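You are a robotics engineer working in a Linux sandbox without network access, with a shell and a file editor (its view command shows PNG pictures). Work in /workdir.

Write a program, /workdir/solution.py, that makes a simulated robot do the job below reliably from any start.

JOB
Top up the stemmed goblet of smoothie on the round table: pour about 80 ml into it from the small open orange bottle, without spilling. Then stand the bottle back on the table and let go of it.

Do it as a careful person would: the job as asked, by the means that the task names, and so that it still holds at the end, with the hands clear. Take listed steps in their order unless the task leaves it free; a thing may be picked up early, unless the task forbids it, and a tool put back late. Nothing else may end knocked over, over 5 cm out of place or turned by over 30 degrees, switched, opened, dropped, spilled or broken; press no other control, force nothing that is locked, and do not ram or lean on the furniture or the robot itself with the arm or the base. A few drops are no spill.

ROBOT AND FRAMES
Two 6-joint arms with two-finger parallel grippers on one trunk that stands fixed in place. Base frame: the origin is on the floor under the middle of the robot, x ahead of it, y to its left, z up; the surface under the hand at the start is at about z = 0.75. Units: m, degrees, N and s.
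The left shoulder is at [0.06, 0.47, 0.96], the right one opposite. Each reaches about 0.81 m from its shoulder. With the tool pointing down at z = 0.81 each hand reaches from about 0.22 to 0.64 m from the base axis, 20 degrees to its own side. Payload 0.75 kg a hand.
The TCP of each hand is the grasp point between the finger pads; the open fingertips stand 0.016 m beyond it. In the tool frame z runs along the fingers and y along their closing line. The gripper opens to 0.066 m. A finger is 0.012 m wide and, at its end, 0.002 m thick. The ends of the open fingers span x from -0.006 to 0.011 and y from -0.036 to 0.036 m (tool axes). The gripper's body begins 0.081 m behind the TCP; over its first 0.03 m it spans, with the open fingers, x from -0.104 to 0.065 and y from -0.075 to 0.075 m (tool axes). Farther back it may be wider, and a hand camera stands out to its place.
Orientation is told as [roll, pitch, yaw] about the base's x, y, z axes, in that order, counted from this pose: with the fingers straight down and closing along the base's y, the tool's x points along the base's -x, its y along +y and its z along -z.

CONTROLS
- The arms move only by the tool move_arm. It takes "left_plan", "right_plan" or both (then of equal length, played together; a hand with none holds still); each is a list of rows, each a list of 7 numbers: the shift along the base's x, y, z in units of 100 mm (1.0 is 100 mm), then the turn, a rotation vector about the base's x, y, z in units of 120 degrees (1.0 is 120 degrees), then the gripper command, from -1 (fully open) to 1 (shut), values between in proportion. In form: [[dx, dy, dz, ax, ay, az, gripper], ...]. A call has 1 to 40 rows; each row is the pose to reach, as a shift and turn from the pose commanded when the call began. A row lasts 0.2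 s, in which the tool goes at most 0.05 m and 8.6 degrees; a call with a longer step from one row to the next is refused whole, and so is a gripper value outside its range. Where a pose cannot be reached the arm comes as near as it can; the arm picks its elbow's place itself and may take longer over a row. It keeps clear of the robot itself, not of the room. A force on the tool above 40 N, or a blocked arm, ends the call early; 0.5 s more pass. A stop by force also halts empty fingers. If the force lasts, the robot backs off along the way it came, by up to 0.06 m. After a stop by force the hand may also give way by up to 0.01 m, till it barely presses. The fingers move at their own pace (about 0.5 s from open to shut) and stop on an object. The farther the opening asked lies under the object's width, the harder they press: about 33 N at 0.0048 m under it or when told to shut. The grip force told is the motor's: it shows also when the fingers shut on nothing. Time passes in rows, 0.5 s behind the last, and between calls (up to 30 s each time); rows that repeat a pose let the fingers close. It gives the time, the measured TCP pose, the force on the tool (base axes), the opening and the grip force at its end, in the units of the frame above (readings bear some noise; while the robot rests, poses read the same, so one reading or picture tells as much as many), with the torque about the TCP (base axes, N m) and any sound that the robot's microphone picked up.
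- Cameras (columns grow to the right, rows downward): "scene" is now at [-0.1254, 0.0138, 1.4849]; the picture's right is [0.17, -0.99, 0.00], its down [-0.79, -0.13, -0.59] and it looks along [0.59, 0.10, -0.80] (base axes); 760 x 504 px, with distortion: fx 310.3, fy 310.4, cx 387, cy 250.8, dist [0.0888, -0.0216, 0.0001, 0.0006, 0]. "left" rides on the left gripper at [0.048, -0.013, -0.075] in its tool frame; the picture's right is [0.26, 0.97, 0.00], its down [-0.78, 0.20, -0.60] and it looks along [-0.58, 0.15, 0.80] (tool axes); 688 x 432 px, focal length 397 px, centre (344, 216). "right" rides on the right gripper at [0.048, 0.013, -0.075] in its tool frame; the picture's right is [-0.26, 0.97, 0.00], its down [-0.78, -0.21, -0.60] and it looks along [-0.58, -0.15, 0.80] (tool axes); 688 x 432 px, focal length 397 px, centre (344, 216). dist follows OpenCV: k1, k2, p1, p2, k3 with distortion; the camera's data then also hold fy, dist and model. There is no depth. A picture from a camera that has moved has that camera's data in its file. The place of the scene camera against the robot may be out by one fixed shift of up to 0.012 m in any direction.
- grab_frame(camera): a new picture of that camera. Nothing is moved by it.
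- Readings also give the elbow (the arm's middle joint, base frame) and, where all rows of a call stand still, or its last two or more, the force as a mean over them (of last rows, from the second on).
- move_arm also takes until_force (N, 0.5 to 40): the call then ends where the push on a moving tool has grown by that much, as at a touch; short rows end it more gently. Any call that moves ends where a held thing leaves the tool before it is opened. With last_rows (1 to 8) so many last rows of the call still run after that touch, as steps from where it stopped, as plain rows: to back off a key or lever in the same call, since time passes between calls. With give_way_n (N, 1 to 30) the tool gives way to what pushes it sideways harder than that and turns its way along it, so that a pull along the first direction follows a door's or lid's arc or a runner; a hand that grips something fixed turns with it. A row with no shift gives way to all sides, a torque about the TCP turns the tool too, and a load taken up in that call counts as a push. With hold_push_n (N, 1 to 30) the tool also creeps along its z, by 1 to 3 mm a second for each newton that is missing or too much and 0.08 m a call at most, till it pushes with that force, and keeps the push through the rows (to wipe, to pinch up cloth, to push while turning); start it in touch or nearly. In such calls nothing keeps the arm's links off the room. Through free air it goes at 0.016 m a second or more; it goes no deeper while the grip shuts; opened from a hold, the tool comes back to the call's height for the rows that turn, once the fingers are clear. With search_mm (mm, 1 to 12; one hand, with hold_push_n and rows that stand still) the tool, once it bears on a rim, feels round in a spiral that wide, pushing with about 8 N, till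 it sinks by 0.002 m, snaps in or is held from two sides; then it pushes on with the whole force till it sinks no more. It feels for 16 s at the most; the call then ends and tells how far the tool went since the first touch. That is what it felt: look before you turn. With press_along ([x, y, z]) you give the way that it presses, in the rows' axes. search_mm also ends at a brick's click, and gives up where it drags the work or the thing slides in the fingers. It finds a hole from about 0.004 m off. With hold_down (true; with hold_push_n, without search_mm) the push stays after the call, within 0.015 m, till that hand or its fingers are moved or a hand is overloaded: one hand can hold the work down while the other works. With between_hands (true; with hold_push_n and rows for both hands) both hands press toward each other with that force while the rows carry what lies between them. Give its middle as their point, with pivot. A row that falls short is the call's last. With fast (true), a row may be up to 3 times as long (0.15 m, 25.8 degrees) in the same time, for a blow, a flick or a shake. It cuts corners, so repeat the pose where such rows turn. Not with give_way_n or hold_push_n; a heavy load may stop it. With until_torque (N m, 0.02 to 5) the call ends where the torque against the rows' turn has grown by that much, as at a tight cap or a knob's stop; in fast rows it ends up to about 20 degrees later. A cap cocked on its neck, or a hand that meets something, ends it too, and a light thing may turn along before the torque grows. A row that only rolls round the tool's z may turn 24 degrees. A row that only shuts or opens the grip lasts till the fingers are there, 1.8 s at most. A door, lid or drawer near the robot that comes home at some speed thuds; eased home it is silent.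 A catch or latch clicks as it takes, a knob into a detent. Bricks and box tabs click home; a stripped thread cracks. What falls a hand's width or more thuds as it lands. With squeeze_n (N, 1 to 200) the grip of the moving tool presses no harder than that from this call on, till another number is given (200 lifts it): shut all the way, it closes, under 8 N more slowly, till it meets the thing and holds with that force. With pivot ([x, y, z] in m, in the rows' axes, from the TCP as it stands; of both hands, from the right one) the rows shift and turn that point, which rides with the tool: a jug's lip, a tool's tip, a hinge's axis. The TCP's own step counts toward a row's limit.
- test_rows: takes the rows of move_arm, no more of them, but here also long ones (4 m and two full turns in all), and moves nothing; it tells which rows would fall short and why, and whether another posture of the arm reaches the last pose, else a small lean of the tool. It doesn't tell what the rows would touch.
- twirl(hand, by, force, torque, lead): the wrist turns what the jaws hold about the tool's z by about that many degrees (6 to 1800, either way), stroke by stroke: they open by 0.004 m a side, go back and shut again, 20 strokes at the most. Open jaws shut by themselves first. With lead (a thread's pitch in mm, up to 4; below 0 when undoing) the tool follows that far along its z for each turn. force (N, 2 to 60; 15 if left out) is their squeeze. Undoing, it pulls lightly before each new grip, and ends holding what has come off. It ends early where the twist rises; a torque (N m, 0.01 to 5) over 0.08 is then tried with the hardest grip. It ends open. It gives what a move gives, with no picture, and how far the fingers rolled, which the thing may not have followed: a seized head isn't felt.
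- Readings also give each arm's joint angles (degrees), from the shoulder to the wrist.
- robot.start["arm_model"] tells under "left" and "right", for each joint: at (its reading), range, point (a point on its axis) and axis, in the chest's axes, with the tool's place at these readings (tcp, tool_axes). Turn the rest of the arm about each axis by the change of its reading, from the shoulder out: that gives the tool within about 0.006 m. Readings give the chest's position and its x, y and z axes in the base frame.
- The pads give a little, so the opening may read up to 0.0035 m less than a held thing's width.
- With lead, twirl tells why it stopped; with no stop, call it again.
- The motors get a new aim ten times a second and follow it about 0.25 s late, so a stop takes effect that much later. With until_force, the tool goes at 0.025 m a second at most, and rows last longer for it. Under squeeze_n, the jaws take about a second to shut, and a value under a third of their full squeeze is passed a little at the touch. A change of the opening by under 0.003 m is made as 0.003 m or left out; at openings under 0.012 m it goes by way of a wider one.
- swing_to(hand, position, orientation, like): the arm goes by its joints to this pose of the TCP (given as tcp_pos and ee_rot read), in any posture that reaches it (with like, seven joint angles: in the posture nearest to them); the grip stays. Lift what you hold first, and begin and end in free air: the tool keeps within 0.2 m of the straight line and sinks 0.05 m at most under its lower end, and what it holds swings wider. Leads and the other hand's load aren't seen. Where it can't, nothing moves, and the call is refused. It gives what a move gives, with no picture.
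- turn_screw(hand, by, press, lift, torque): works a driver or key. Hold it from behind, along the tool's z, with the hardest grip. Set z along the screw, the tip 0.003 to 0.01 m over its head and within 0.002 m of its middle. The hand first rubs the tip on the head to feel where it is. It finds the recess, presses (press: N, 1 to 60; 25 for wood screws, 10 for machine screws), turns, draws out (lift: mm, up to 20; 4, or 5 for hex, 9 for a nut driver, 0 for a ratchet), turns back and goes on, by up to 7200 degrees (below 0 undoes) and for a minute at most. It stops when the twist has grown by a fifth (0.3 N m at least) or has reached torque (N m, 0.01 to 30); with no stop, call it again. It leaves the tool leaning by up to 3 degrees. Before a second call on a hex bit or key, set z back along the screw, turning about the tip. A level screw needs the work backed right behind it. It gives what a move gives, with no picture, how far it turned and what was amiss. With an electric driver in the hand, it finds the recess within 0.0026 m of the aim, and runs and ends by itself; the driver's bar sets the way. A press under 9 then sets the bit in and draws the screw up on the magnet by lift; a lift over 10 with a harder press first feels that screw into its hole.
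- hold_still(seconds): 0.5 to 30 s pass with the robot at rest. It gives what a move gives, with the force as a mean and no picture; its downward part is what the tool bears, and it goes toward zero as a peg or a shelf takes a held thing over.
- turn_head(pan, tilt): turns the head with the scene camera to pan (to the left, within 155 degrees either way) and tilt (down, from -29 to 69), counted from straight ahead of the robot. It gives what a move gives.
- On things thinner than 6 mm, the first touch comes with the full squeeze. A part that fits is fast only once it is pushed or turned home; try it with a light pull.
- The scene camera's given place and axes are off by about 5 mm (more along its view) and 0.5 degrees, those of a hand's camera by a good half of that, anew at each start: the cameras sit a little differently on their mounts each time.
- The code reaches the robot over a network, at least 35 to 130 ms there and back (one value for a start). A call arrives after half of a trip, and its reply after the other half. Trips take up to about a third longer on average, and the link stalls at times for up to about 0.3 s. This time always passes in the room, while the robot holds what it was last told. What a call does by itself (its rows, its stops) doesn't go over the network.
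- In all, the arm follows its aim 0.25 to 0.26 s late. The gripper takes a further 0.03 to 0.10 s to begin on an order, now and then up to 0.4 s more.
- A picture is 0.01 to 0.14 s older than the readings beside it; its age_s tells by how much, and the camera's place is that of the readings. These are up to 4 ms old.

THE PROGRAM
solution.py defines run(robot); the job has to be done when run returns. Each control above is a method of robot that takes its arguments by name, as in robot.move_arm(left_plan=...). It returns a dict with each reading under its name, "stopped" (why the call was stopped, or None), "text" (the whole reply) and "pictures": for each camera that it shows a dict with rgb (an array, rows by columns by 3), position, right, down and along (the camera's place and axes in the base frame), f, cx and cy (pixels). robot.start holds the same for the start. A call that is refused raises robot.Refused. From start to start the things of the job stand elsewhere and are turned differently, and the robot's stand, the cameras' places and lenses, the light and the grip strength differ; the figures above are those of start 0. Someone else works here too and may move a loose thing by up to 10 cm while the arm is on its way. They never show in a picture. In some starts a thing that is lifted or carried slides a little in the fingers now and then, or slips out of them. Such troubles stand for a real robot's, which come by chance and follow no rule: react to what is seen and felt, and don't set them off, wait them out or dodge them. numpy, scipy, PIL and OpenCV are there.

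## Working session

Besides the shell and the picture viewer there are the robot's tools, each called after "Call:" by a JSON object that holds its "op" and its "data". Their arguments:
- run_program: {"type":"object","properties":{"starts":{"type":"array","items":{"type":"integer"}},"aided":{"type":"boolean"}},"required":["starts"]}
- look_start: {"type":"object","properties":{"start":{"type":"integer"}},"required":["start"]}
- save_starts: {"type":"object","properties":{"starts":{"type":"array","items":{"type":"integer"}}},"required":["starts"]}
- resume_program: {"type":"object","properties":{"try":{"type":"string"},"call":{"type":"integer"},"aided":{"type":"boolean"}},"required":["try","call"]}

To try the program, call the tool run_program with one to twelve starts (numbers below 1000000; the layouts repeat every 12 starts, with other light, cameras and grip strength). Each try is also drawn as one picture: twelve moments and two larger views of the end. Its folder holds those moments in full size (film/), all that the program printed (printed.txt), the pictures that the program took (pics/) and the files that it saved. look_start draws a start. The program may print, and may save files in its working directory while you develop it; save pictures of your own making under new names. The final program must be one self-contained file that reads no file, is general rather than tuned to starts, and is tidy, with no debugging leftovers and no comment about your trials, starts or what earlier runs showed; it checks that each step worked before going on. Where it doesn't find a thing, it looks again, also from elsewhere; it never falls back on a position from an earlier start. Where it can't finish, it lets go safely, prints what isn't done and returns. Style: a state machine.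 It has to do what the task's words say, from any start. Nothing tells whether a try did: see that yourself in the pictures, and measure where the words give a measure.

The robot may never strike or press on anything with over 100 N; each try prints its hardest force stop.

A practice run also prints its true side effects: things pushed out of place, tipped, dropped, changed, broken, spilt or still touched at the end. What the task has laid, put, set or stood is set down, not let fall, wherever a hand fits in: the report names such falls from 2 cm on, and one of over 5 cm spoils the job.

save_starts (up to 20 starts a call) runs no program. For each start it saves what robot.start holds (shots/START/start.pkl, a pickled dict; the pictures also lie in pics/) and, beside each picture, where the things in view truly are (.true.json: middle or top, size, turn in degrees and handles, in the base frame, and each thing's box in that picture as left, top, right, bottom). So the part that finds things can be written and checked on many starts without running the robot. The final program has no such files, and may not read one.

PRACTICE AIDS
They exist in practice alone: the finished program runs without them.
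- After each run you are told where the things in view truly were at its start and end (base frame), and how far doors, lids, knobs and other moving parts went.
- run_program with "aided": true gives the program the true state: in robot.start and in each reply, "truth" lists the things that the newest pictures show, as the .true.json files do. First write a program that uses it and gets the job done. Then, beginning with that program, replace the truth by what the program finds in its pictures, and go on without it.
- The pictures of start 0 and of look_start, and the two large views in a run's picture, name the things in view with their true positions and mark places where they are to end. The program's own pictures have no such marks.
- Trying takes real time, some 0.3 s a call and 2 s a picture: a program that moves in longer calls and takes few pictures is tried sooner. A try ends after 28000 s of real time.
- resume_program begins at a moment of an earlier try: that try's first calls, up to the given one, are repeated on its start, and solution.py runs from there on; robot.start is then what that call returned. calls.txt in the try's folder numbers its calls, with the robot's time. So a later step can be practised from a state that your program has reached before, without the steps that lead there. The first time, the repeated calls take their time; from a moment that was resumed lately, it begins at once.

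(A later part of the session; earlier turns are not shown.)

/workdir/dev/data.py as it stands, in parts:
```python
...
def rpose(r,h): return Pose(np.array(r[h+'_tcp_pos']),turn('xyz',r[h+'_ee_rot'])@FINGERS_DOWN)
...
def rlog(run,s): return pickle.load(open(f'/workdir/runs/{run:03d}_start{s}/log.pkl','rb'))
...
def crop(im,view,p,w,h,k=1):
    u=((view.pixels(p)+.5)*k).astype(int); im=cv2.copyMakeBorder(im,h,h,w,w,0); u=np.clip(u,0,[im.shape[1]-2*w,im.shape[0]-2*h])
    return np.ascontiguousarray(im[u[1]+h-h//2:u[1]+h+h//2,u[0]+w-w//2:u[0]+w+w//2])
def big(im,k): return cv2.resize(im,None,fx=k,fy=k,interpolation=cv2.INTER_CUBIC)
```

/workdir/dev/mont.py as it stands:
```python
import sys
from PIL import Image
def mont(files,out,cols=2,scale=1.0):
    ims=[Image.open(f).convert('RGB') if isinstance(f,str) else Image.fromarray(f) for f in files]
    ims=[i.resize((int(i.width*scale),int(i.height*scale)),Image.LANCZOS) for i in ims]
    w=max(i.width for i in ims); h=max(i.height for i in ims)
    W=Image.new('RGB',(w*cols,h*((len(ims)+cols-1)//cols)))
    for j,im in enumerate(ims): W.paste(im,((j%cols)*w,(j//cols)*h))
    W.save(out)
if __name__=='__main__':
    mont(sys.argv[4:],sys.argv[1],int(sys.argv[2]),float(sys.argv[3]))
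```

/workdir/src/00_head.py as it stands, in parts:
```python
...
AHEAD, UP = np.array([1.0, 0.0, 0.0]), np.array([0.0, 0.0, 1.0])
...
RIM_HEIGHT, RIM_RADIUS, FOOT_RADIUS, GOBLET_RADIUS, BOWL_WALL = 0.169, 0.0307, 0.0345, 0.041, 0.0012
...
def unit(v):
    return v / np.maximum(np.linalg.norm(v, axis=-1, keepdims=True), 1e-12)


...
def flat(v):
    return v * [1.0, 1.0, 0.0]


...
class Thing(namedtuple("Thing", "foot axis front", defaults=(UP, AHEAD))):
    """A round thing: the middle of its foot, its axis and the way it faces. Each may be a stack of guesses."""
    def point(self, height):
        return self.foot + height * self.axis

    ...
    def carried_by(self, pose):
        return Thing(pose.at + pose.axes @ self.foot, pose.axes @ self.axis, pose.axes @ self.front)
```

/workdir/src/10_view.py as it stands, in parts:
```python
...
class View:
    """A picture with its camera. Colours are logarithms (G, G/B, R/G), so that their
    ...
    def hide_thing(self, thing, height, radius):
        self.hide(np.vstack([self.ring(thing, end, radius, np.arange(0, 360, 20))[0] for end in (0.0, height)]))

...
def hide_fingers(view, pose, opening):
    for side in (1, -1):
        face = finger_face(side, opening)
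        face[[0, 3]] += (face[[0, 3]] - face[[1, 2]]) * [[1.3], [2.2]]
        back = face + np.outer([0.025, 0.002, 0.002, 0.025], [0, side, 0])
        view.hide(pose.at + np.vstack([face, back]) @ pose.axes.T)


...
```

```bash
cd /workdir && cat src/30_arm.py src/40_job.py
```

```text
# ---------------------------------------------------------------- the arms

class Setback(Exception):
    """A step didn't work out."""


def take_picture(robot, camera):
    return View(robot.grab_frame(camera=camera)["pictures"][camera])


def tool_axes(heading, dip, roll=0.0):
    """Fingers pointing toward a heading and dipped below level; at roll 0 the camera is underneath."""
    return turn("z", heading) @ turn("y", dip - 90) @ FINGERS_DOWN @ turn("z", roll)


def heading_of(direction):
    return float(np.degrees(np.arctan2(direction[1], direction[0])))


def toward(heading):
    return turn("z", heading)[:, 0]


class Arm:
    """One arm. Its joints are soft, so the pose that it reads trails the pose that it is aimed at."""

    def __init__(self, robot, hand):
        self.robot, self.hand, self.shoulder = robot, hand, SHOULDER[hand]
        self.grip = OPEN
        self.camera_offset = np.zeros(3)
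        self.note(robot.start)
        self.aim = self.pose

    def note(self, reply):
        self.pose = Pose(np.array(reply[f"{self.hand}_tcp_pos"]),
                         turn("xyz", reply[f"{self.hand}_ee_rot"]) @ FINGERS_DOWN)
        self.opening = reply[f"{self.hand}_opening"]
        self.clock = reply["clock"]

    def calibrate_camera(self):
        self.camera_offset, _ = fit_camera_mount(take_picture(self.robot, self.hand), self.pose, self.opening)

    def look(self):
        view = take_picture(self.robot, self.hand)
        view.origin += self.pose.axes @ self.camera_offset
        hide_fingers(view, self.pose, self.opening)
        return view

    def heading_to(self, point):
        return heading_of(point - self.shoulder)

    def outward(self, point, dip, roll=0.0):
        """The pose at a point with the fingers pointing away from the shoulder."""
        return Pose(np.array(point), tool_axes(self.heading_to(point), dip, roll))

    def span_to(self, point):
        return np.linalg.norm(flat(point - self.shoulder))

    def right_of(self, point, distance):
        """The point so far to the right of another, on the same arc round the shoulder."""
        return self.shoulder + turn("z", -np.degrees(distance / self.span_to(point))) @ (point - self.shoulder)

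    def swing(self, point, dip, roll=0.0):
        """Go by the joints to an outward pose, with the elbow up and the forearm untwisted."""
        target = self.outward(point, dip, roll)
        wrist = target.at - HAND * target.axes[:, 2] - self.shoulder
        span = np.linalg.norm(wrist)
        rise = 90 - angle_between(wrist, UP)
        upper, fore = (np.degrees(np.arccos(min((a * a + span * span - b * b) / (2 * a * span), 1)))
                       for a, b in ((UPPER_ARM, FOREARM), (FOREARM, UPPER_ARM)))
        side = 1 if self.hand == "right" else -1
        joints = [side * self.heading_to(point), 90 - rise - upper - ELBOW_OFFSET, 0,
                  upper + fore + ELBOW_OFFSET, 0, rise - fore + dip, side * roll]
        reply = self.robot.swing_to(hand=self.hand, position=target.at.tolist(), like=[float(q) for q in joints],
                                    orientation=euler_angles("xyz", target.axes @ FINGERS_DOWN).tolist())
        self.arrive(reply, target)

    def arrive(self, reply, aim):
        self.note(reply)
        trouble = reply["stopped"] or next((key for key in reply if "out of reach" in key), None)
        self.aim = self.pose if trouble else aim
        if trouble:
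            raise Setback(f"the {self.hand} arm didn't get there: {trouble}")

    def play(self, aims, **options):
        for first in range(0, len(aims), 20):
            part = aims[first:first + 20]
            rows = [[*(10 * (aim.at - self.aim.at)), *(rotation_vector(aim.axes @ self.aim.axes.T) / 120), self.grip]
                    for aim in part]
            self.arrive(self.robot.move_arm(**{f"{self.hand}_plan": np.array(rows).tolist()}, **options), part[-1])

    def way(self, target, step, turn_step, arc):
        """Aims that lead smoothly to a target, in a straight line or on an arc round the shoulder."""
        swing = self.heading_to(target.at) - self.heading_to(self.aim.at) if arc else 0.0
        start, end = self.aim.at - self.shoulder, turn("z", -swing) @ (target.at - self.shoulder)
        twist = rotation_vector(turn("z", -swing) @ target.axes @ self.aim.axes.T)
        length = np.linalg.norm(end - start) + abs(np.radians(swing)) * np.linalg.norm([start, end], axis=1).max()
        count = int(1.6 * max(length / step, (np.linalg.norm(twist) + abs(swing)) / turn_step)) + 1
        shares = (1 - np.cos(np.pi * np.arange(1, count + 1) / count)) / 2
        return [Pose(self.shoulder + turn("z", share * swing) @ (start + share * (end - start)),
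                     turn("z", share * swing) @ turn_by(share * twist) @ self.aim.axes) for share in shares]

    def sweep(self, target, step=0.045, turn_step=8.0):
        self.play(self.way(target, step, turn_step, arc=True))

    def nudge(self, target, step=0.02, turn_step=5.0):
        """Move the aim by what the readings still lack of a target."""
        aim = Pose(self.aim.at + target.at - self.pose.at, target.axes @ self.pose.axes.T @ self.aim.axes)
        self.play(self.way(aim, step, turn_step, arc=False))

    def settle(self, target, within=0.002, tries=3):
        for _ in range(tries):
            self.nudge(target)
            if np.linalg.norm(target.at - self.pose.at) < within:
                break

    def set_grip(self, grip, rows=5):
        self.grip = grip
        self.play([self.aim] * rows)

    def wait(self, seconds):
        self.note(self.robot.hold_still(seconds=seconds))


# ---------------------------------------------------------------- the job

AMOUNT = 80.0
PARKED = {"left": np.array([0.53, 0.38, 1.1]), "right": np.array([0.5, -0.35, 1.1])}
HEAD_POSES = [(0, 48), (-15, 42), (15, 55)]
CAMERA_UPRIGHT = -165.0  # the left hand's roll
CARRY_Z = 1.07
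PLATE_CLEAR_X = 0.205  # a low hand stays this far ahead, off the robot's own base plate
SAFE_TILT, LAST_TILT = 45.0, 105.0
MOST_SETBACKS = 6

# A way to hold the bottle: the opening that it reads, and the stances that lead in to it,
# each as (distance from the bottle's axis, height above its foot, dip).
Hold = namedtuple("Hold", "openings stances")
BY_BODY = Hold((0.042, 0.060), [(0.11, 0.088, 30), (0.065, 0.064, 18), (0.028, 0.059, 14), (-0.003, 0.058, 14)])
BY_NECK = Hold((0.018, 0.045), [(0.115, 0.125, 33), (0.085, 0.125, 33), (0.04, 0.136, 30), (-0.002, 0.136, 30)])


class State(Enum):
    PREPARE, SURVEY, REACH, GRASP, LIFT, CARRY, WATCH, LINE_UP, POUR, MEASURE = range(10)
    BRING_BACK, SET_DOWN, LET_GO, WITHDRAW, CHECK, RECOVER, END = range(10, 17)


def stance_at(bottle, heading, stance):
    distance, height, dip = stance
    lean = turn_onto(UP, bottle.axis)
    return Pose(bottle.point(height) - distance * lean @ toward(heading), lean @ tool_axes(heading, dip))


def room_beside(spot, heading, thing):
    """How far a thing is from the line along which the hand comes to a spot."""
    offset = flat(thing.foot - spot)
    behind = np.clip(-offset @ toward(heading), 0, 0.3)
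    return np.linalg.norm(offset + behind * toward(heading)) - np.interp(behind, [0, 0.06], [0.045, 0.078])


class Job:
    def __init__(self, robot):
        self.robot = robot
        self.left, self.right = Arm(robot, "left"), Arm(robot, "right")
        self.bottle = self.goblet = self.lid = None  # as the scene camera places them
        self.hold, self.heading = BY_BODY, 0.0
        self.standing = None  # the bottle on the table, as the right arm's readings place it
        self.held = None  # the bottle in the right tool's frame, while it is gripped
        self.watched = None  # the goblet as the left arm's readings place it, while that arm watches
        self.misread = np.zeros(3)  # from where the right arm's readings place the lip to where it is seen
        self.first_level, self.level = None, USUAL_LEVEL
        self.tilt = self.steepest = 0.0
        self.pouring_over = self.stands_free = False
        self.setbacks = 0

    def run(self):
        state = State.PREPARE
        while state is not State.END:
            try:
                state = getattr(self, state.name.lower())()
            except (Setback, self.robot.Refused) as trouble:
                print(f"{state.name}: {trouble}")
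                self.setbacks += 1
                state = State.RECOVER if self.setbacks < 2 * MOST_SETBACKS else State.END
        self.report()

    def poured(self):
        return 0.0 if self.first_level is None else volume_between(self.first_level, self.level)

    def report(self):
        print(f"Poured about {self.poured():.0f} ml.")
        if abs(self.poured() - AMOUNT) > 12:
            print(f"Not done: the goblet should have got {AMOUNT:.0f} ml.")
        if not self.stands_free:
            print("Not done: the bottle wasn't seen standing free on the table.")

    # ------------------------------------------------------------ looking and planning

    def find_bottle(self, view):
        bottle, quality = find_on_table(lambda thing, blur: bottle_from_afar(view, thing, blur), TABLE_Z)
        return bottle if quality > 0.25 else None

    def find_goblet(self, view):
        goblet, quality = find_on_table(lambda thing, blur: goblet_from_afar(view, thing, self.level, blur), MAT_Z)
        return goblet if quality > 0.37 else None

    def find_lid(self, view, bottle):
        view.hide_thing(bottle, BOTTLE_TOP, BOTTLE_RADIUS)
        view.hide_thing(self.goblet, RIM_HEIGHT, GOBLET_RADIUS)
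        lid, quality = find_on_table(lambda thing, blur: lid_from_afar(view, thing, blur), TABLE_Z)
        return lid if quality > 0.3 else None

    def free_heading(self, spot, hold):
        """The easiest heading from which the right hand can work at a spot, or None."""
        easiest = self.right.heading_to(spot)
        others = [(self.goblet, GOBLET_RADIUS + 0.025)]
        if hold is BY_BODY and self.lid:
            others.append((self.lid, 0.0))
        for heading in easiest + np.array(sorted(range(-42, 43, 3), key=abs)):
            cos, sin, _ = toward(heading)
            rear = spot[0] - max(back * cos + side * sin for back, side in ((0.081, 0.075), (0.19, 0.075), (0.25, 0.03)))
            if ((hold is BY_NECK or rear > PLATE_CLEAR_X)
                    and all(room_beside(spot, heading, thing) > needed for thing, needed in others)):
                return heading
        return None

    def free_spot(self):
        """Where to stand the bottle: where it was, if the hand can hold its body there; else close by."""
        if self.hold is BY_BODY and self.free_heading(self.bottle.foot, BY_BODY) is not None:
            return self.bottle.foot
        shifts = [np.array([x, y, 0]) for x in np.arange(-0.06, 0.15, 0.01) for y in np.arange(-0.12, 0.121, 0.01)]
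        for shift in sorted(shifts, key=np.linalg.norm):
            spot = self.bottle.foot + shift
            if all(self.free_heading(spot + 0.025 * toward(side), BY_BODY) is not None for side in range(0, 360, 90)):
                return spot
        return self.bottle.foot

    def carrying_pose(self, over):
        outward = toward(self.right.heading_to(over)) * min(self.right.span_to(over), 0.74)
        return self.right.outward(flat(self.right.shoulder) + outward + CARRY_Z * UP, 2.0)

    def see_standing(self, shift=0.01):
        self.standing, quality = track_bottle(self.right.look(), self.standing, shift, 3.0, 0.05)
        if quality < 0.3:
            raise Setback("the bottle isn't where it was")

    def check_grip(self):
        low, high = self.hold.openings
        if not low < self.right.opening < high:
            self.held = None
            raise Setback("the bottle isn't in the hand")

    def see_held(self):
        """Check the grip, and follow the bottle if it has slid in the fingers."""
        self.check_grip()
        if self.hold is BY_BODY:
            bottle, quality = track_bottle(self.right.look(), self.held.carried_by(self.right.pose), 0.008, 6.0)
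            self.held = bottle.seen_from(self.right.pose)

    def see_level(self):
        view = self.left.look()
        level, quality = read_level(view, self.watched)
        if quality < 0.25:
            raise Setback("the goblet isn't where it was")
        self.level = level
        return view

    def see_lip(self, close_view, shift):
        close_view.anchor(self.watched, self.goblet, RIM_HEIGHT)
        views = [close_view, take_picture(self.robot, "scene")]
        for view in views:
            view.hide_thing(self.goblet, self.level + 0.005, GOBLET_RADIUS)
        read = self.held.carried_by(self.right.pose)
        seen, clearness = fit_mouth(views, read.shifted(self.misread), shift, 8.0)
        self.misread = seen.point(COLLAR_HEIGHT) - read.point(COLLAR_HEIGHT)

    def pouring_pose(self, tilt, aside=0.0):
        """The pose that tips the bottle so far, with its lip over the goblet and the fingers clear of it."""
        above = np.interp(tilt, [45, 55, 62, 70, 80], [0.075, 0.055, 0.043, 0.035, 0.029])
        short = np.interp(tilt, [45, 62, 75], [0.02, 0.011, 0.007])
        pose = self.right.outward(self.goblet.point(RIM_HEIGHT), 0.0, -tilt)
        for _ in range(5):
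            bottle = self.held.carried_by(pose).shifted(self.misread)
            point = pose.at + self.goblet.point(RIM_HEIGHT + above) - short * unit(flat(bottle.axis)) - lip_of(bottle)
            dip = np.interp(self.right.span_to(point), [0.72, 0.78], [6.0, 1.0])  # the wrist mustn't straighten
            pose = self.right.outward(point, dip, -tilt)
        return self.right.outward(self.right.right_of(point, aside), dip, -tilt)

    def right_bottle(self):
        """Tip the bottle back to where nothing flows."""
        if self.tilt > SAFE_TILT:
            target, self.tilt = self.pouring_pose(SAFE_TILT, 0.005), SAFE_TILT
            self.right.nudge(target.shifted(0.015 * UP), turn_step=7.0)

    # ------------------------------------------------------------ the states

    def prepare(self):
        self.right.swing(PARKED["right"], 0.0)
        self.left.swing(PARKED["left"], 0.0)
        self.left.swing(PARKED["left"], -10.0, CAMERA_UPRIGHT)
        self.right.calibrate_camera()
        return State.SURVEY

    def survey(self):
        for pan, tilt in HEAD_POSES:
            self.robot.turn_head(pan=pan, tilt=tilt)
            view = take_picture(self.robot, "scene")
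            self.goblet = self.find_goblet(view)
            if self.goblet:
                view.hide_thing(self.goblet, self.level + 0.005, GOBLET_RADIUS)
                self.bottle = self.find_bottle(view)
                if self.bottle:
                    self.lid = self.find_lid(view, self.bottle)
                    self.stands_free = True
                    return State.END if self.pouring_over else State.REACH
        raise Setback("the bottle and the goblet aren't both seen standing")

    def reach(self):
        for self.hold in (BY_BODY, BY_NECK):
            self.heading = self.free_heading(self.bottle.foot, self.hold)
            if self.heading is not None:
                break
        else:
            raise Setback("there is no room for the hand beside the bottle")
        stance = stance_at(self.bottle, self.heading, self.hold.stances[0])
        self.right.sweep(self.right.outward(flat(stance.at) + 1.02 * UP, 8.0))
        bottle = self.find_bottle(take_picture(self.robot, "scene"))
        if bottle and np.linalg.norm(bottle.foot - self.bottle.foot) > 0.015:
            raise Setback("the bottle has been moved")
        self.right.sweep(stance)
        self.standing, quality = fit_bottle(self.right.look(), self.bottle, [0.065, 0.065, 0.035], 12.0)
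        if quality < 0.38:
            raise Setback("the hand's camera doesn't find the bottle")
        return State.GRASP

    def grasp(self):
        for stance in self.hold.stances[1:]:
            for _ in range(4):
                self.right.settle(stance_at(self.standing, self.heading, stance))
                if self.hold is BY_BODY or stance[0] > 0.06:
                    self.see_standing()
                off = (stance_at(self.standing, self.heading, stance).at - self.right.pose.at) @ self.right.pose.axes
                if np.all(np.abs(off) < [0.005, 0.003, 0.004]):
                    break
            if np.any(np.abs(off) > 0.009):
                raise Setback("the fingers don't line up with the bottle")
        self.stands_free = False
        self.right.set_grip(SHUT)
        self.check_grip()
        if self.hold is BY_BODY:
            self.see_standing(0.006)
        self.held = self.standing.seen_from(self.right.pose)
        return State.LIFT

    def lift(self):
        start = self.right.pose
        self.right.settle(start.shifted(0.035 * UP), within=0.015)
        self.see_held()
        if self.held.carried_by(self.right.pose).foot[2] < self.standing.foot[2] + 0.008:
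            raise Setback("the bottle didn't come up with the hand")
        return State.CARRY if self.hold is BY_BODY else State.SET_DOWN

    def carry(self):
        self.right.sweep(self.carrying_pose(self.right.aim.at), 0.035, 6.0)
        self.check_grip()
        self.right.sweep(self.carrying_pose(self.right.right_of(self.goblet.foot, 0.16)), 0.035, 6.0)
        self.see_held()
        return State.WATCH

    def watch(self):
        goblet = self.find_goblet(take_picture(self.robot, "scene"))
        if not goblet:
            raise Setback("the goblet isn't seen")
        moved, self.goblet = np.linalg.norm(goblet.foot - self.goblet.foot) > 0.02, goblet
        if moved:
            return State.CARRY
        self.watched = goblet
        self.left.sweep(self.watching_pose(0.2).shifted(0.06 * UP))
        for distance, shift in ((0.19, 0.07), (0.17, 0.02)):
            self.left.settle(self.watching_pose(distance), within=0.012)
            self.watched, quality = fit_goblet(self.left.look(), self.watched, self.level, shift)
            if quality < 0.35:
                raise Setback("the hand's camera doesn't find the goblet")
        self.see_level()
        if self.first_level is None:
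            self.first_level = self.level
        return State.LINE_UP

    def watching_pose(self, distance):
        middle = self.watched.point(0.14)
        return self.left.outward(middle - distance * toward(self.left.heading_to(middle)) + 0.068 * UP, -17.0, CAMERA_UPRIGHT)

    def line_up(self):
        self.tilt, self.misread = SAFE_TILT, np.zeros(3)
        self.right.sweep(self.pouring_pose(SAFE_TILT, 0.055), 0.025, 5.0)
        self.see_held()
        self.see_lip(self.see_level(), 0.06)
        for back in (0.02, 0.0, 0.0, 0.0):
            self.right.settle(self.pouring_pose(SAFE_TILT, back), within=0.004, tries=5)
            self.check_grip()
            self.see_lip(self.see_level(), 0.015)
            if np.linalg.norm(self.pouring_pose(SAFE_TILT).at - self.right.pose.at) < 0.007:
                return State.POUR
        raise Setback("the bottle's lip doesn't line up with the goblet")

    def pour(self):
        while self.poured() < AMOUNT - 3 and self.tilt < LAST_TILT:
            if self.tilt < max(56.0, self.steepest - 5):
                self.tilt += 4.0
            else:
                self.tilt += np.clip((AMOUNT - self.poured()) / 28, 0.4, 2.0)
            self.right.settle(self.pouring_pose(self.tilt), within=0.005, tries=2)
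            self.see_held()
            self.see_lip(self.see_level(), 0.008)
        self.steepest = self.tilt
        return State.MEASURE

    def measure(self):
        self.right_bottle()
        self.right.wait(1.5)
        self.see_level()
        self.pouring_over = self.poured() > AMOUNT - 7 or self.steepest >= LAST_TILT
        return State.BRING_BACK if self.pouring_over else State.POUR

    def leave_goblet(self):
        if self.tilt:
            self.right_bottle()
            self.right.nudge(self.pouring_pose(SAFE_TILT, 0.06).shifted(0.03 * UP))
            self.tilt = 0.0
        self.right.sweep(self.carrying_pose(self.right.aim.at), 0.03, 6.0)
        if self.watched:
            self.watched = None
            self.left.sweep(self.left.aim.shifted(0.06 * UP))
            self.left.sweep(self.left.outward(PARKED["left"], -10.0, CAMERA_UPRIGHT))

    def bring_back(self):
        self.leave_goblet()
        self.see_held()
        view = take_picture(self.robot, "scene")
        self.goblet = self.find_goblet(view) or self.goblet
        self.lid = self.find_lid(view, self.held.carried_by(self.right.pose))
        self.right.sweep(self.carrying_pose(self.free_spot()), 0.035, 6.0)
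        return State.SET_DOWN

    def placing_pose(self, above):
        """The pose that holds the bottle upright so far above its spot, however it lies in the hand."""
        axes = stance_at(self.standing, self.heading, self.hold.stances[-1]).axes
        axes = turn_onto(axes @ self.held.axis, self.standing.axis) @ axes
        return Pose(self.standing.point(above) - axes @ self.held.foot, axes)

    def set_down(self):
        spot = self.free_spot()
        heading = self.free_heading(spot, self.hold)
        self.heading = self.heading if heading is None else heading
        self.standing, self.bottle = self.standing.shifted(spot - self.bottle.foot), Thing(spot)
        if self.hold is BY_BODY:
            self.right.sweep(self.placing_pose(0.06), 0.03, 6.0)
        self.see_held()
        self.right.settle(self.placing_pose(0.03), within=0.006)
        stalls = 0
        while stalls < (2 if self.right.pose.at[2] < self.placing_pose(0.012).at[2] else 6):
            before = self.right.pose.at[2]
            self.right.play([self.right.aim.shifted(-0.005 * UP)])
            self.check_grip()
            stalls = stalls + 1 if before - self.right.pose.at[2] < 0.002 else 0
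            if self.right.pose.at[2] < self.placing_pose(-0.03).at[2]:
                raise Setback("the table isn't felt under the bottle")
        return State.LET_GO

    def let_go(self):
        self.standing, self.held = self.held.carried_by(self.right.pose), None
        self.right.play([self.right.aim.shifted(0.006 * UP)])
        self.right.set_grip(OPEN)
        if self.hold is BY_BODY:
            self.see_standing()
        for stance in self.hold.stances[-2::-1]:
            self.right.settle(stance_at(self.standing, self.heading, stance), within=0.008)
        self.see_standing(0.015)
        return State.WITHDRAW

    def withdraw(self):
        self.right.sweep(self.right.outward(flat(self.right.aim.at) + 1.04 * UP, 5.0))
        self.right.sweep(self.right.outward(PARKED["right"], 0.0))
        return State.SURVEY

    def recover(self):
        return State.END


def run(robot):
    Job(robot).run()
```

```bash
cd /workdir/dev && ls && cat data.py spy.py trace.py cheat.py v6.py calls.py; ls ../runs | head -80
```

```text
a1.py
a2.py
a3.py
a4.py
a5.py
base0.py
c1.py
c2.py
calls.py
cheat.py
data.py
exp1.py
exp2.py
exp3.py
exp4.py
exp5.py
g1.py
g2.py
h1.py
m1.py
mont.py
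s1.py
s2.py
spy.py
src_v1
t1.py
t2.py
t3.py
t4.py
t5.py
trace.py
v1.py
v2.py
v3.py
v4.py
v5.py
v6.py
v7.py
import pickle, glob, numpy as np, sys
sys.path.insert(0,'/workdir/dev'); sys.path.insert(0,'/workdir')
from mont import mont
np.set_printoptions(suppress=True,precision=1,linewidth=200)
def log(s): return pickle.load(open(f'/workdir/runs/{9 if s<12 else 10:03d}_start{s}/log.pkl','rb'))
def get(L,cam,tag): return next(e for e in L if e['cam']==cam and e['tag']==tag)
def truth(L,name):
    for e in L:
        for t in e['truth']:
            if t['name']==name: return np.array(t['centre'])
import cv2, time
for _f in sorted(glob.glob('/workdir/src/*.py')): exec(compile(open(_f).read(),_f,'exec'))
def rpose(r,h): return Pose(np.array(r[h+'_tcp_pos']),turn('xyz',r[h+'_ee_rot'])@FINGERS_DOWN)
def draw(im,view,P,c=(0,255,0),k=1):
    for u in view.pixels(P).reshape(-1,2):
        if np.all(np.abs(u)<5000): cv2.circle(im,tuple(int(round(x)) for x in ((u+.5)*k-.5)),1,c,-1)
def draw_bottle(im,view,b,k=1,c=(0,255,0)):
    h=np.linspace(0.005,0.146,24); draw(im,view,view.flanks(b,h,np.interp(h,BOTTLE_HEIGHTS,BOTTLE_RADII))[0],c,k)
    for hh,r in ((LABEL_TOP,0.028),(COLLAR_HEIGHT,COLLAR_RADIUS),(0.148,0.0165)): draw(im,view,view.ring(b,hh,r,np.linspace(-90,90,12))[0],(0,100,255),k)
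def draw_label(im,view,b,spin,k=1):
    for l,r,lo,hi in LABEL_PANELS:
        for a,h in [(a,h) for a in np.linspace(l,r,12) for h in (lo,hi)]+[(a,h) for a in (l,r) for h in np.arange(lo,hi,0.004)]:
            if np.cos(np.radians(a-spin))>0.3: draw(im,view,view.ring(b,h,0.028,np.array([a-spin]))[0],(255,0,255),k)
def rlog(run,s): return pickle.load(open(f'/workdir/runs/{run:03d}_start{s}/log.pkl','rb'))
def draw_goblet(im,view,g,level,k=1):
    h=np.linspace(0.05,0.168,30); draw(im,view,view.flanks(g,h,bowl_radius(h))[0],(0,255,0),k)
    for hh,r in ((RIM_HEIGHT,RIM_RADIUS),(0.002,FOOT_RADIUS),(level,bowl_radius(level)-BOWL_WALL)): draw(im,view,view.ring(g,hh,r,np.arange(0,360,15))[0],(0,60,255),k)
def crop(im,view,p,w,h,k=1):
    u=((view.pixels(p)+.5)*k).astype(int); im=cv2.copyMakeBorder(im,h,h,w,w,0); u=np.clip(u,0,[im.shape[1]-2*w,im.shape[0]-2*h])
    return np.ascontiguousarray(im[u[1]+h-h//2:u[1]+h+h//2,u[0]+w-w//2:u[0]+w+w//2])
def big(im,k): return cv2.resize(im,None,fx=k,fy=k,interpolation=cv2.INTER_CUBIC)


# ---- development only
import pickle as _pickle, time as _time, traceback as _tb
np.set_printoptions(suppress=True, precision=1, linewidth=200)
LOG = []
class Spy:
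    def __init__(s, robot):
        s._r = robot; s.start = robot.start; s.Refused = robot.Refused; s.last = robot.start; s.truth = {}; s.tag = ''; s.calls=[]
        s._t(robot.start)
    def _t(s, r):
        for t in r.get('truth') or []: s.truth[t['name']] = t
    def __getattr__(s, name):
        f = getattr(s._r, name)
        def call(**kw):
            r = f(**kw); s._t(r)
            if name == 'grab_frame':
                c = kw['camera']
                LOG.append(dict(tag=s.tag, cam=c, pic=r['pictures'][c], truth=r.get('truth'), r={k: v for k, v in s.last.items() if k not in ('pictures','arm_model')}, notes={}))
            elif 'clock' in r:
                s.last = r; s.calls.append((s.tag,name,kw,{k: v for k, v in r.items() if k != 'pictures'}))
                odd = [(k, v) for k, v in r.items() if 'sound' in k or 'hear' in k or 'reach' in k]
                if odd or r['stopped']: print('!!', s.tag, name, r['stopped'], odd)
            return r
        return call
_run = run
def run(robot):
    spy = Spy(robot)
    try: _run(spy)
    except Exception: print(_tb.format_exc())
    finally:
        _pickle.dump(LOG, open('log.pkl', 'wb')); _pickle.dump(spy.calls, open('calls.pkl', 'wb'))
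# ---- development only: tracing
TR=[]
def say(*a): TR.append(' '.join(str(x) for x in a))
SPY=[None]; JOB=[None]; Q=[]
def _wrapf(name):
    f=globals()[name]
    def g(*a,**k):
        r=f(*a,**k); Q.append(np.round(r[-1],2).tolist())
        if LOG: LOG[-1]['notes'][name]=(tuple(r[0]) if isinstance(r[0],Thing) else r[0],r[-1],[(v.origin.copy(),v.axes.copy()) for v in (a[0] if isinstance(a[0],list) else [a[0]]) if isinstance(v,View)],tuple(a[1]) if isinstance(a[1],Thing) else None)
        return r
    globals()[name]=g
for _n in ('find_on_table','track_bottle','fit_goblet','read_level','fit_mouth'): _wrapf(_n)
def _true_lip(j):
    T=j.robot.truth
    if 'goblet' not in T: return None
    b=j.held.carried_by(j.right.pose); t=np.radians(T['smoothie bottle']['tilt']); a=unit(flat(b.axis))*np.sin(t)+UP*np.cos(t)
    return Thing(np.array(T['smoothie bottle']['centre'])-0.074*a-np.array(T['goblet']['centre'])-0.084*UP,a)
CHEAT=False
def _wrapm(name):
    f=getattr(Job,name)
    def g(j,*a,**k):
        state=name.upper() in State.__members__
        if state: j.robot.tag=name; say('==',name,j.robot.last['clock'])
        n=len(Q)
        try: return f(j,*a,**k)
        finally:
            R=j.right; q=Q[n:]; del Q[n:]; T=j.robot.truth.get('smoothie bottle'); tt=(T['centre'],T['tilt']) if T else ''
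            if LOG: LOG[-1]['notes']['job']={k:(tuple(v) if isinstance(v,tuple) else v) for k,v in vars(j).items() if k not in('robot','left','right') and not isinstance(v,View)}
            if name=='see_standing':
                t=j.standing.seen_from(R.pose); say(' stand',j.standing.point(.058)*1000,np.degrees(j.standing.axis[:2]),'tool',t.point(.058)*1000,q[-1:],tt)
            elif name=='see_held' and j.held: say(' held',j.held.point(.058)*1000,np.degrees(j.held.axis[1:]),q[-1:],R.opening,tt)
            elif name=='see_lip' and j.held:
                b=j.held.carried_by(R.pose).shifted(j.misread); M=turn('z',heading_of(b.axis)); tr=_true_lip(j)
                say(' lip t',j.robot.last['clock'],'tilt',round(j.tilt,1),round(angle_between(b.axis,UP),1),'ml',round(j.poured(),1),'seen',(lip_of(b)-j.goblet.point(RIM_HEIGHT))@M*1000,'true',lip_of(tr)@M*1000 if tr else '','mis',j.misread@M*1000,q[-1:])
                if CHEAT: j.misread=j.misread+lip_of(tr)-lip_of(b)+j.goblet.point(RIM_HEIGHT)
            elif state and q: say(' q',q, *( [j.bottle.foot*1000,j.goblet.foot*1000,j.lid and j.lid.foot*1000] if name=='survey' and j.bottle and j.goblet else [j.heading,j.hold.openings] if name=='reach' else [round(j.level*1000,1)]))
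    setattr(Job,name,g)
for _n in [s.name.lower() for s in State if hasattr(Job,s.name.lower())]+['see_standing','see_held','see_lip']: _wrapm(_n)
_run2=run
def run(robot):
    try: _run2(robot)
    finally: open('trace.txt','w').write('\n'.join(TR)+'\n')
CHEAT=True
from data import *
L=rlog(int(sys.argv[1]),int(sys.argv[2])); ims=[]; i2=[]
for i,e in enumerate(L):
    if 'fit_mouth' in e['notes']:
        b,q,cams,guess=e['notes']['fit_mouth']; b=Thing(*b)
        for ee,(o,ax),k,out in ((L[i-1],cams[0],2,ims),(e,cams[1],6,i2)):
            v=View(ee['pic']); v.origin,v.axes=o,ax; im=big(ee['pic']['rgb'],k); draw(im,v,v.ring(b,.1322,.0187,np.arange(0,360,30))[0],(255,0,255),k); draw(im,v,v.ring(Thing(*e['notes']['job']['goblet']),.169,.0307,np.arange(0,360,30))[0],(0,255,0),k); out.append(crop(im,v,b.point(.13)-.02*UP,260,330,k))
n=max(1,len(ims)//6+1)
mont(ims[::n][:6]+i2[::n][:6],'/tmp/a.png',len(ims[::n][:6]),1)
from data import *
C=pickle.load(open(f'/workdir/runs/{int(sys.argv[1]):03d}_start{sys.argv[2]}/calls.pkl','rb'))
for tag,name,kw,r in C:
    if tag in sys.argv[3:] and 'right_plan' in kw:
        print(tag,r['clock'],len(kw['right_plan']),'d',np.array(kw['right_plan'][-1][:3])*100,'p',np.array(r['right_tcp_pos'])*1000,'F',r['right_force'],'q',np.array(r['right_joint angles'])[[0,1,3,4,5,6]],r['right_opening'],r['right_finger_force'])
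002_start0
003_start1
004_start1
005_start1
006_start1
007_start0
007_start5
007_start8
008_start8
009_start0
009_start1
009_start10
009_start11
009_start2
009_start3
009_start4
009_start5
009_start6
009_start7
009_start8
009_start9
010_start12
010_start13
010_start14
010_start15
010_start16
010_start17
010_start18
010_start19
010_start20
010_start21
010_start22
010_start23
011_start1
011_start5
011_start9
012_start1
013_start0
013_start8
014_start1
014_start10
014_start11
014_start2
014_start20
014_start3
014_start4
014_start5
014_start6
014_start7
014_start8
014_start9
```

```bash
cd /workdir/dev && cat ../runs/014_start1/trace.txt | cut -c1-200 | head -70; python3 v6.py 14 1
```

```text
== prepare 0.0
== survey 10.2
 q [0.51, 0.66, 0.55] [351.  30. 750.] [ 668. -131.  752.] [380. 217. 750.]
== reach 11.6
 q [0.69, 0.54, 0.47, 0.41, 0.54] 68.80059482411781 (0.042, 0.06)
== grasp 19.0
 stand [335.7  45.9 797. ] [4.8 2.7] tool [-16.2   1.8  60.6] [0.51] ([0.346, 0.039, 0.824], 0)
 stand [338.2  48.7 799.8] [4.  1.7] tool [-10.   -0.5  31. ] [0.47] ([0.346, 0.039, 0.824], 0)
 stand [338.   46.7 800.7] [3.8 1.5] tool [ 0.4 -1.6 -5. ] [0.4] ([0.346, 0.039, 0.824], 0)
 stand [337.9  49.5 802.4] [4.  1.8] tool [-2.  -0.5 -3.9] [0.37] ([0.345, 0.039, 0.824], 0)
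== lift 31.1
 held [-1.3 -0.3 -4.4] [ -0.6 -13.5] [0.37] 0.0483 ([0.341, 0.04, 0.858], 1)
== carry 34.3
 held [-2.1 -1.  -3.5] [ -0.2 -14.6] [0.4] 0.0483 ([0.715, -0.297, 1.073], 14)
== watch 45.1
 q [0.51, 0.52, 0.5, 0.43] 90.1
== line_up 56.1
 held [-1.1 -1.  -4.4] [ -0.4 -13.9] [0.34] 0.0483 ([0.729, -0.274, 0.942], 47)
 lip t 61.0 tilt 45.0 43.9 ml 0.0 seen [-120.    -2.    60.6] true [-106.4   10.    59.8] mis [-45.3  -3.2   2. ] [[0.23, -0.03]]
 lip t 64.8 tilt 45.0 45.1 ml 0.4 seen [-42.7  -4.2  76.2] true [-41.3   0.   74.6] mis [-32.7   8.2   2.8] [[0.25, 0.05]]
 lip t 66.6 tilt 45.0 44.5 ml 0.4 seen [-22.9  -4.4  73.2] true [-20.1  -2.   71.8] mis [-33.3  10.    2.6] [[0.22, 0.08]]
 q [0.41, 0.41, 0.41] 90.2
== pour 66.6
 held [-2.2 -1.6 -3.5] [ -0.6 -14. ] [0.36] 0.0483 ([0.708, -0.188, 0.945], 52)
 lip t 69.3 tilt 49.0 48.6 ml -0.4 seen [-21.7  -4.4  59.8] true [-18.8  -0.6  57. ] mis [-34.5   8.6   3. ] [[0.19, 0.06]]
 held [-3.  -2.3 -2.8] [ -2.  -11.3] [0.35] 0.0483 ([0.709, -0.19, 0.947], 55)
 lip t 72.6 tilt 53.0 51.0 ml -0.4 seen [-20.6  -6.7  57.8] true [-19.2  -5.5  56.3] mis [-34.5  10.8   0.7] [[0.19, 0.04]]
 held [-2.2 -2.3 -3.2] [ -2.  -11.3] [0.36] 0.0483 ([0.704, -0.19, 0.95], 59)
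 lip t 75.2 tilt 57.0 54.6 ml -1.3 seen [-15.8  -0.9  55.6] true [-14.6  -0.6  54.4] mis [-34.2  11.4   0.8] [[0.22, 0.02]]
 held [-2.3 -2.  -3.3] [ -2.  -11.2] [0.36] 0.0483 ([0.704, -0.19, 0.951], 61)
 lip t 77.5 tilt 59.0 56.4 ml -1.3 seen [-15.5  -0.3  53.6] true [-13.2   0.   51.9] mis [-34.9  11.5   0.5] [[0.24, 0.05]]
 held [-2.7 -1.8 -2.9] [ -2.2 -11.1] [0.35] 0.0483 ([0.702, -0.19, 0.948], 63)
 lip t 79.8 tilt 61.0 58.0 ml -1.3 seen [-12.2   0.3  49.3] true [-11.9   0.6  47.3] mis [-34.2  11.7   0.5] [[0.19, -0.03]]
 held [-2.5 -1.7 -2.9] [ -2.1 -11.2] [0.35] 0.0483 ([0.702, -0.189, 0.948], 65)
 lip t 82.0 tilt 63.0 60.7 ml -0.9 seen [-10.5   0.4  45.5] true [-9.9  0.7 43.8] mis [-34.5  11.8   0.7] [[0.19, -0.06]]
 held [-1.9 -2.2 -2.9] [ -2.2 -11. ] [0.35] 0.0483 ([0.701, -0.188, 0.948], 66)
 lip t 84.4 tilt 65.0 61.8 ml -0.4 seen [-8.8  1.  44. ] true [-8.8  0.5 42.5] mis [-33.9  12.    1.2] [[0.19, 0.09]]
 held [-1.4 -1.6 -4.1] [ -0.8 -13.9] [0.36] 0.0483 ([0.702, -0.19, 0.947], 69)
 lip t 86.8 tilt 67.0 65.7 ml -0.9 seen [-9.3  2.2 39.2] true [-10.2   4.7  37.6] mis [-33.3   8.6   3.5] [[0.16, -0.02]]
 held [-2.1 -1.3 -3.6] [ -0.7 -14.1] [0.37] 0.0483 ([0.706, -0.187, 0.959], 71)
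 lip t 89.9 tilt 69.0 68.0 ml 2.1 seen [-9.6 -2.7 48.7] true [-9.8  1.  47. ] mis [-34.5   8.5   3.9] [[0.19, -0.0]]
 held [-1.8 -1.  -3.9] [ -0.7 -14.5] [0.37] 0.0483 ([0.706, -0.186, 0.951], 72)
 lip t 92.3 tilt 71.0 69.2 ml 2.1 seen [-7.3 -3.  38.3] true [-8.1  0.1 37.7] mis [-33.9   8.7   3.5] [[0.12, 0.01]]
 held [-2.  -1.5 -3.9] [ -0.7 -14.1] [0.37] 0.0483 ([0.705, -0.184, 0.949], 75)
 lip t 94.6 tilt 73.0 71.8 ml 16.2 seen [-6.5 -3.5 32.6] true [-7.  -0.6 31.7] mis [-34.9   8.7   3.3] [[0.11, 0.0]]
 held [-2.  -1.3 -3.7] [ -0.5 -14.3] [0.37] 0.0483 ([0.706, -0.184, 0.948], 76)
 lip t 97.0 tilt 75.0 73.5 ml 29.4 seen [-5.  -3.4 29.7] true [-6.9 -0.4 27.1] mis [-33.6   9.    3.7] [[0.02, -0.02]]
 held [-2.  -1.3 -3.5] [ -1.  -13.7] [0.37] 0.0483 ([0.706, -0.185, 0.945], 78)
 lip t 100.1 tilt 76.8 74.9 ml 45.9 seen [-6.9 -4.4 25.4] true [-7.7 -1.5 23.7] mis [-35.2   9.    4. ] [[0.15, 0.1]]
 held [-2.  -1.9 -3.5] [ -1.3 -13. ] [0.37] 0.0483 ([0.705, -0.185, 0.951], 79)
 lip t 103.5 tilt 78.0 76.0 ml 60.9 seen [-6.2 -3.2 30. ] true [-7.1 -1.3 29.4] mis [-34.9   9.9   3.9] [[0.14, 0.05]]
 held [-1.7 -1.5 -3.6] [ -1.1 -13.6] [0.38] 0.0483 ([0.704, -0.186, 0.953], 80)
 lip t 106.2 tilt 78.7 76.5 ml 67.3 seen [-6.4 -1.2 31.3] true [-7.3  0.9 29.1] mis [-35.2   9.8   4.5] [[0.13, 0.05]]
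 held [-2.  -1.6 -3.5] [ -1.  -13.7] [0.38] 0.0483 ([0.703, -0.184, 0.954], 80)
 lip t 108.9 tilt 79.2 77.3 ml 70.2 seen [-4.2 -0.6 31.5] true [-5.1  1.5 30.1] mis [-34.7   9.8   4.8] [[0.13, 0.06]]
 held [-3.2 -2.5 -2.8] [ -0.9 -14.5] [0.38] 0.0483 ([0.704, -0.186, 0.956], 80)
 lip t 111.5 tilt 79.6 77.5 ml 75.1 seen [-6.3 -1.2 32.9] true [-6.5  1.9 32.1] mis [-36.2   9.8   4.4] [[0.16, 0.06]]
 held [-2.  -1.6 -3.3] [ -1.1 -13.4] [0.39] 0.0483 ([0.706, -0.185, 0.963], 81)
 lip t 115.1 tilt 80.0 78.0 ml 78.6 seen [-6.8 -3.5 38.5] true [-7.8 -0.8 37.8] mis [-35.3  10.2   3.3] [[0.14, 0.07]]
 q [0.42, 0.42, 0.42, 0.41, 0.41, 0.41, 0.41, 0.41, 0.39, 0.38, 0.4, 0.39, 0.41, 0.39, 0.41, 0.42, 0.41, 0.4] 106.9
== measure 115.1
 q [0.43] 106.3
== bring_back 121.2
 held [-7.9 -1.3 -4. ] [ -1.  -14.6] [0.39] 0.0483 ([0.733, -0.24, 1.047], 11)
 q [0.5, 0.58] 106.3
== set_down 142.0
 held [-3.6 -1.2 -3.7] [ -0.6 -14.7] [0.39] 0.0483 ([0.343, 0.035, 0.868], 2)
== let_go 154.0
 stand [340.5  51.7 800.9] [3.4 1.3] tool [-2.2 -1.8 -6.3] [0.39] ([0.348, 0.044, 0.824], 0)
 stand [341.6  50.  793.9] [4.2 2.3] tool [-17.3  -2.7 114.8] [0.53] ([0.348, 0.044, 0.824], 0)
```

View /tmp/a.png

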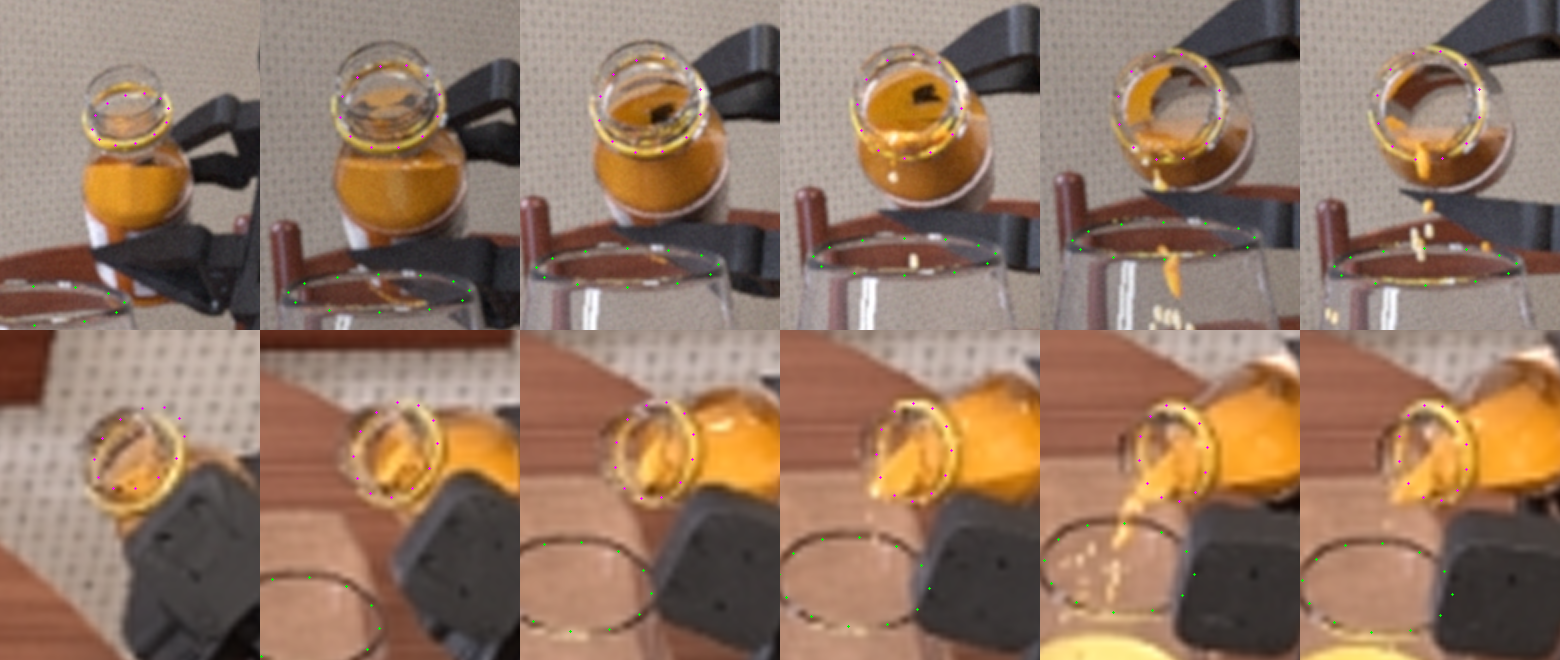

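```bash
cd /workdir/dev && cat > mouthdata.py <<'E'
from data import *
def cases(run,s):
    L=rlog(run,s); out=[]; T={}
    for i,e in enumerate(L):
        for t in e['truth'] or []: T[t['name']]=t
        if 'fit_mouth' in e['notes']:
            b,q,cams,guess=e['notes']['fit_mouth']; J=e['notes']['job']
            gob=Thing(*J['goblet']); held=Thing(*J['held']); pose=rpose(e['r'],'right'); read=held.carried_by(pose)
            tr=None
            if 'goblet' in T:
                t=np.radians(T['smoothie bottle']['tilt']); a=unit(flat(read.axis))*np.sin(t)+UP*np.cos(t)
                tr=Thing(np.array(T['smoothie bottle']['centre'])-0.074*a-np.array(T['goblet']['centre'])-0.084*UP+gob.point(RIM_HEIGHT),a,read.front)
            out.append(dict(run=run,s=s,pics=[L[i-1]['pic'],e['pic']],cams=cams,gob=gob,level=J['level'],read=read,true=tr,pose=pose,lpose=rpose(e['r'],'left'),opening=e['r']['right_opening'],tilt=J['tilt'],old=Thing(*b),guess=Thing(*guess)))
    return out
def views(c):
    vs=[]
    for k,(p,(o,ax)) in enumerate(zip(c['pics'],c['cams'])):
        v=View(p)
        if k==0: hide_fingers(v,c['lpose'],0.066)
        v.origin,v.axes=o,ax; v.hide_thing(c['gob'],c['level']+0.005,GOBLET_RADIUS); vs.append(v)
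    return vs
ALL=[(13,0)]+[(14,s) for s in (1,2,3,4,6,7,8,9,11,20)]
E
cat > v8.py <<'E'
from mouthdata import *
ims=[]
for r,s in ALL:
    C=cases(r,s)
    for c in (C[0],C[len(C)//3],C[-2 if len(C)>2 else -1]):
        v=views(c)[1]; k=5; im=big(c['pics'][1]['rgb'],k); ims.append(crop(im,v,c['true'].point(.115),260,220,k))
mont(ims,'/tmp/a.png',6,1)
E
python3 v8.py
```

```text
(no output)
```

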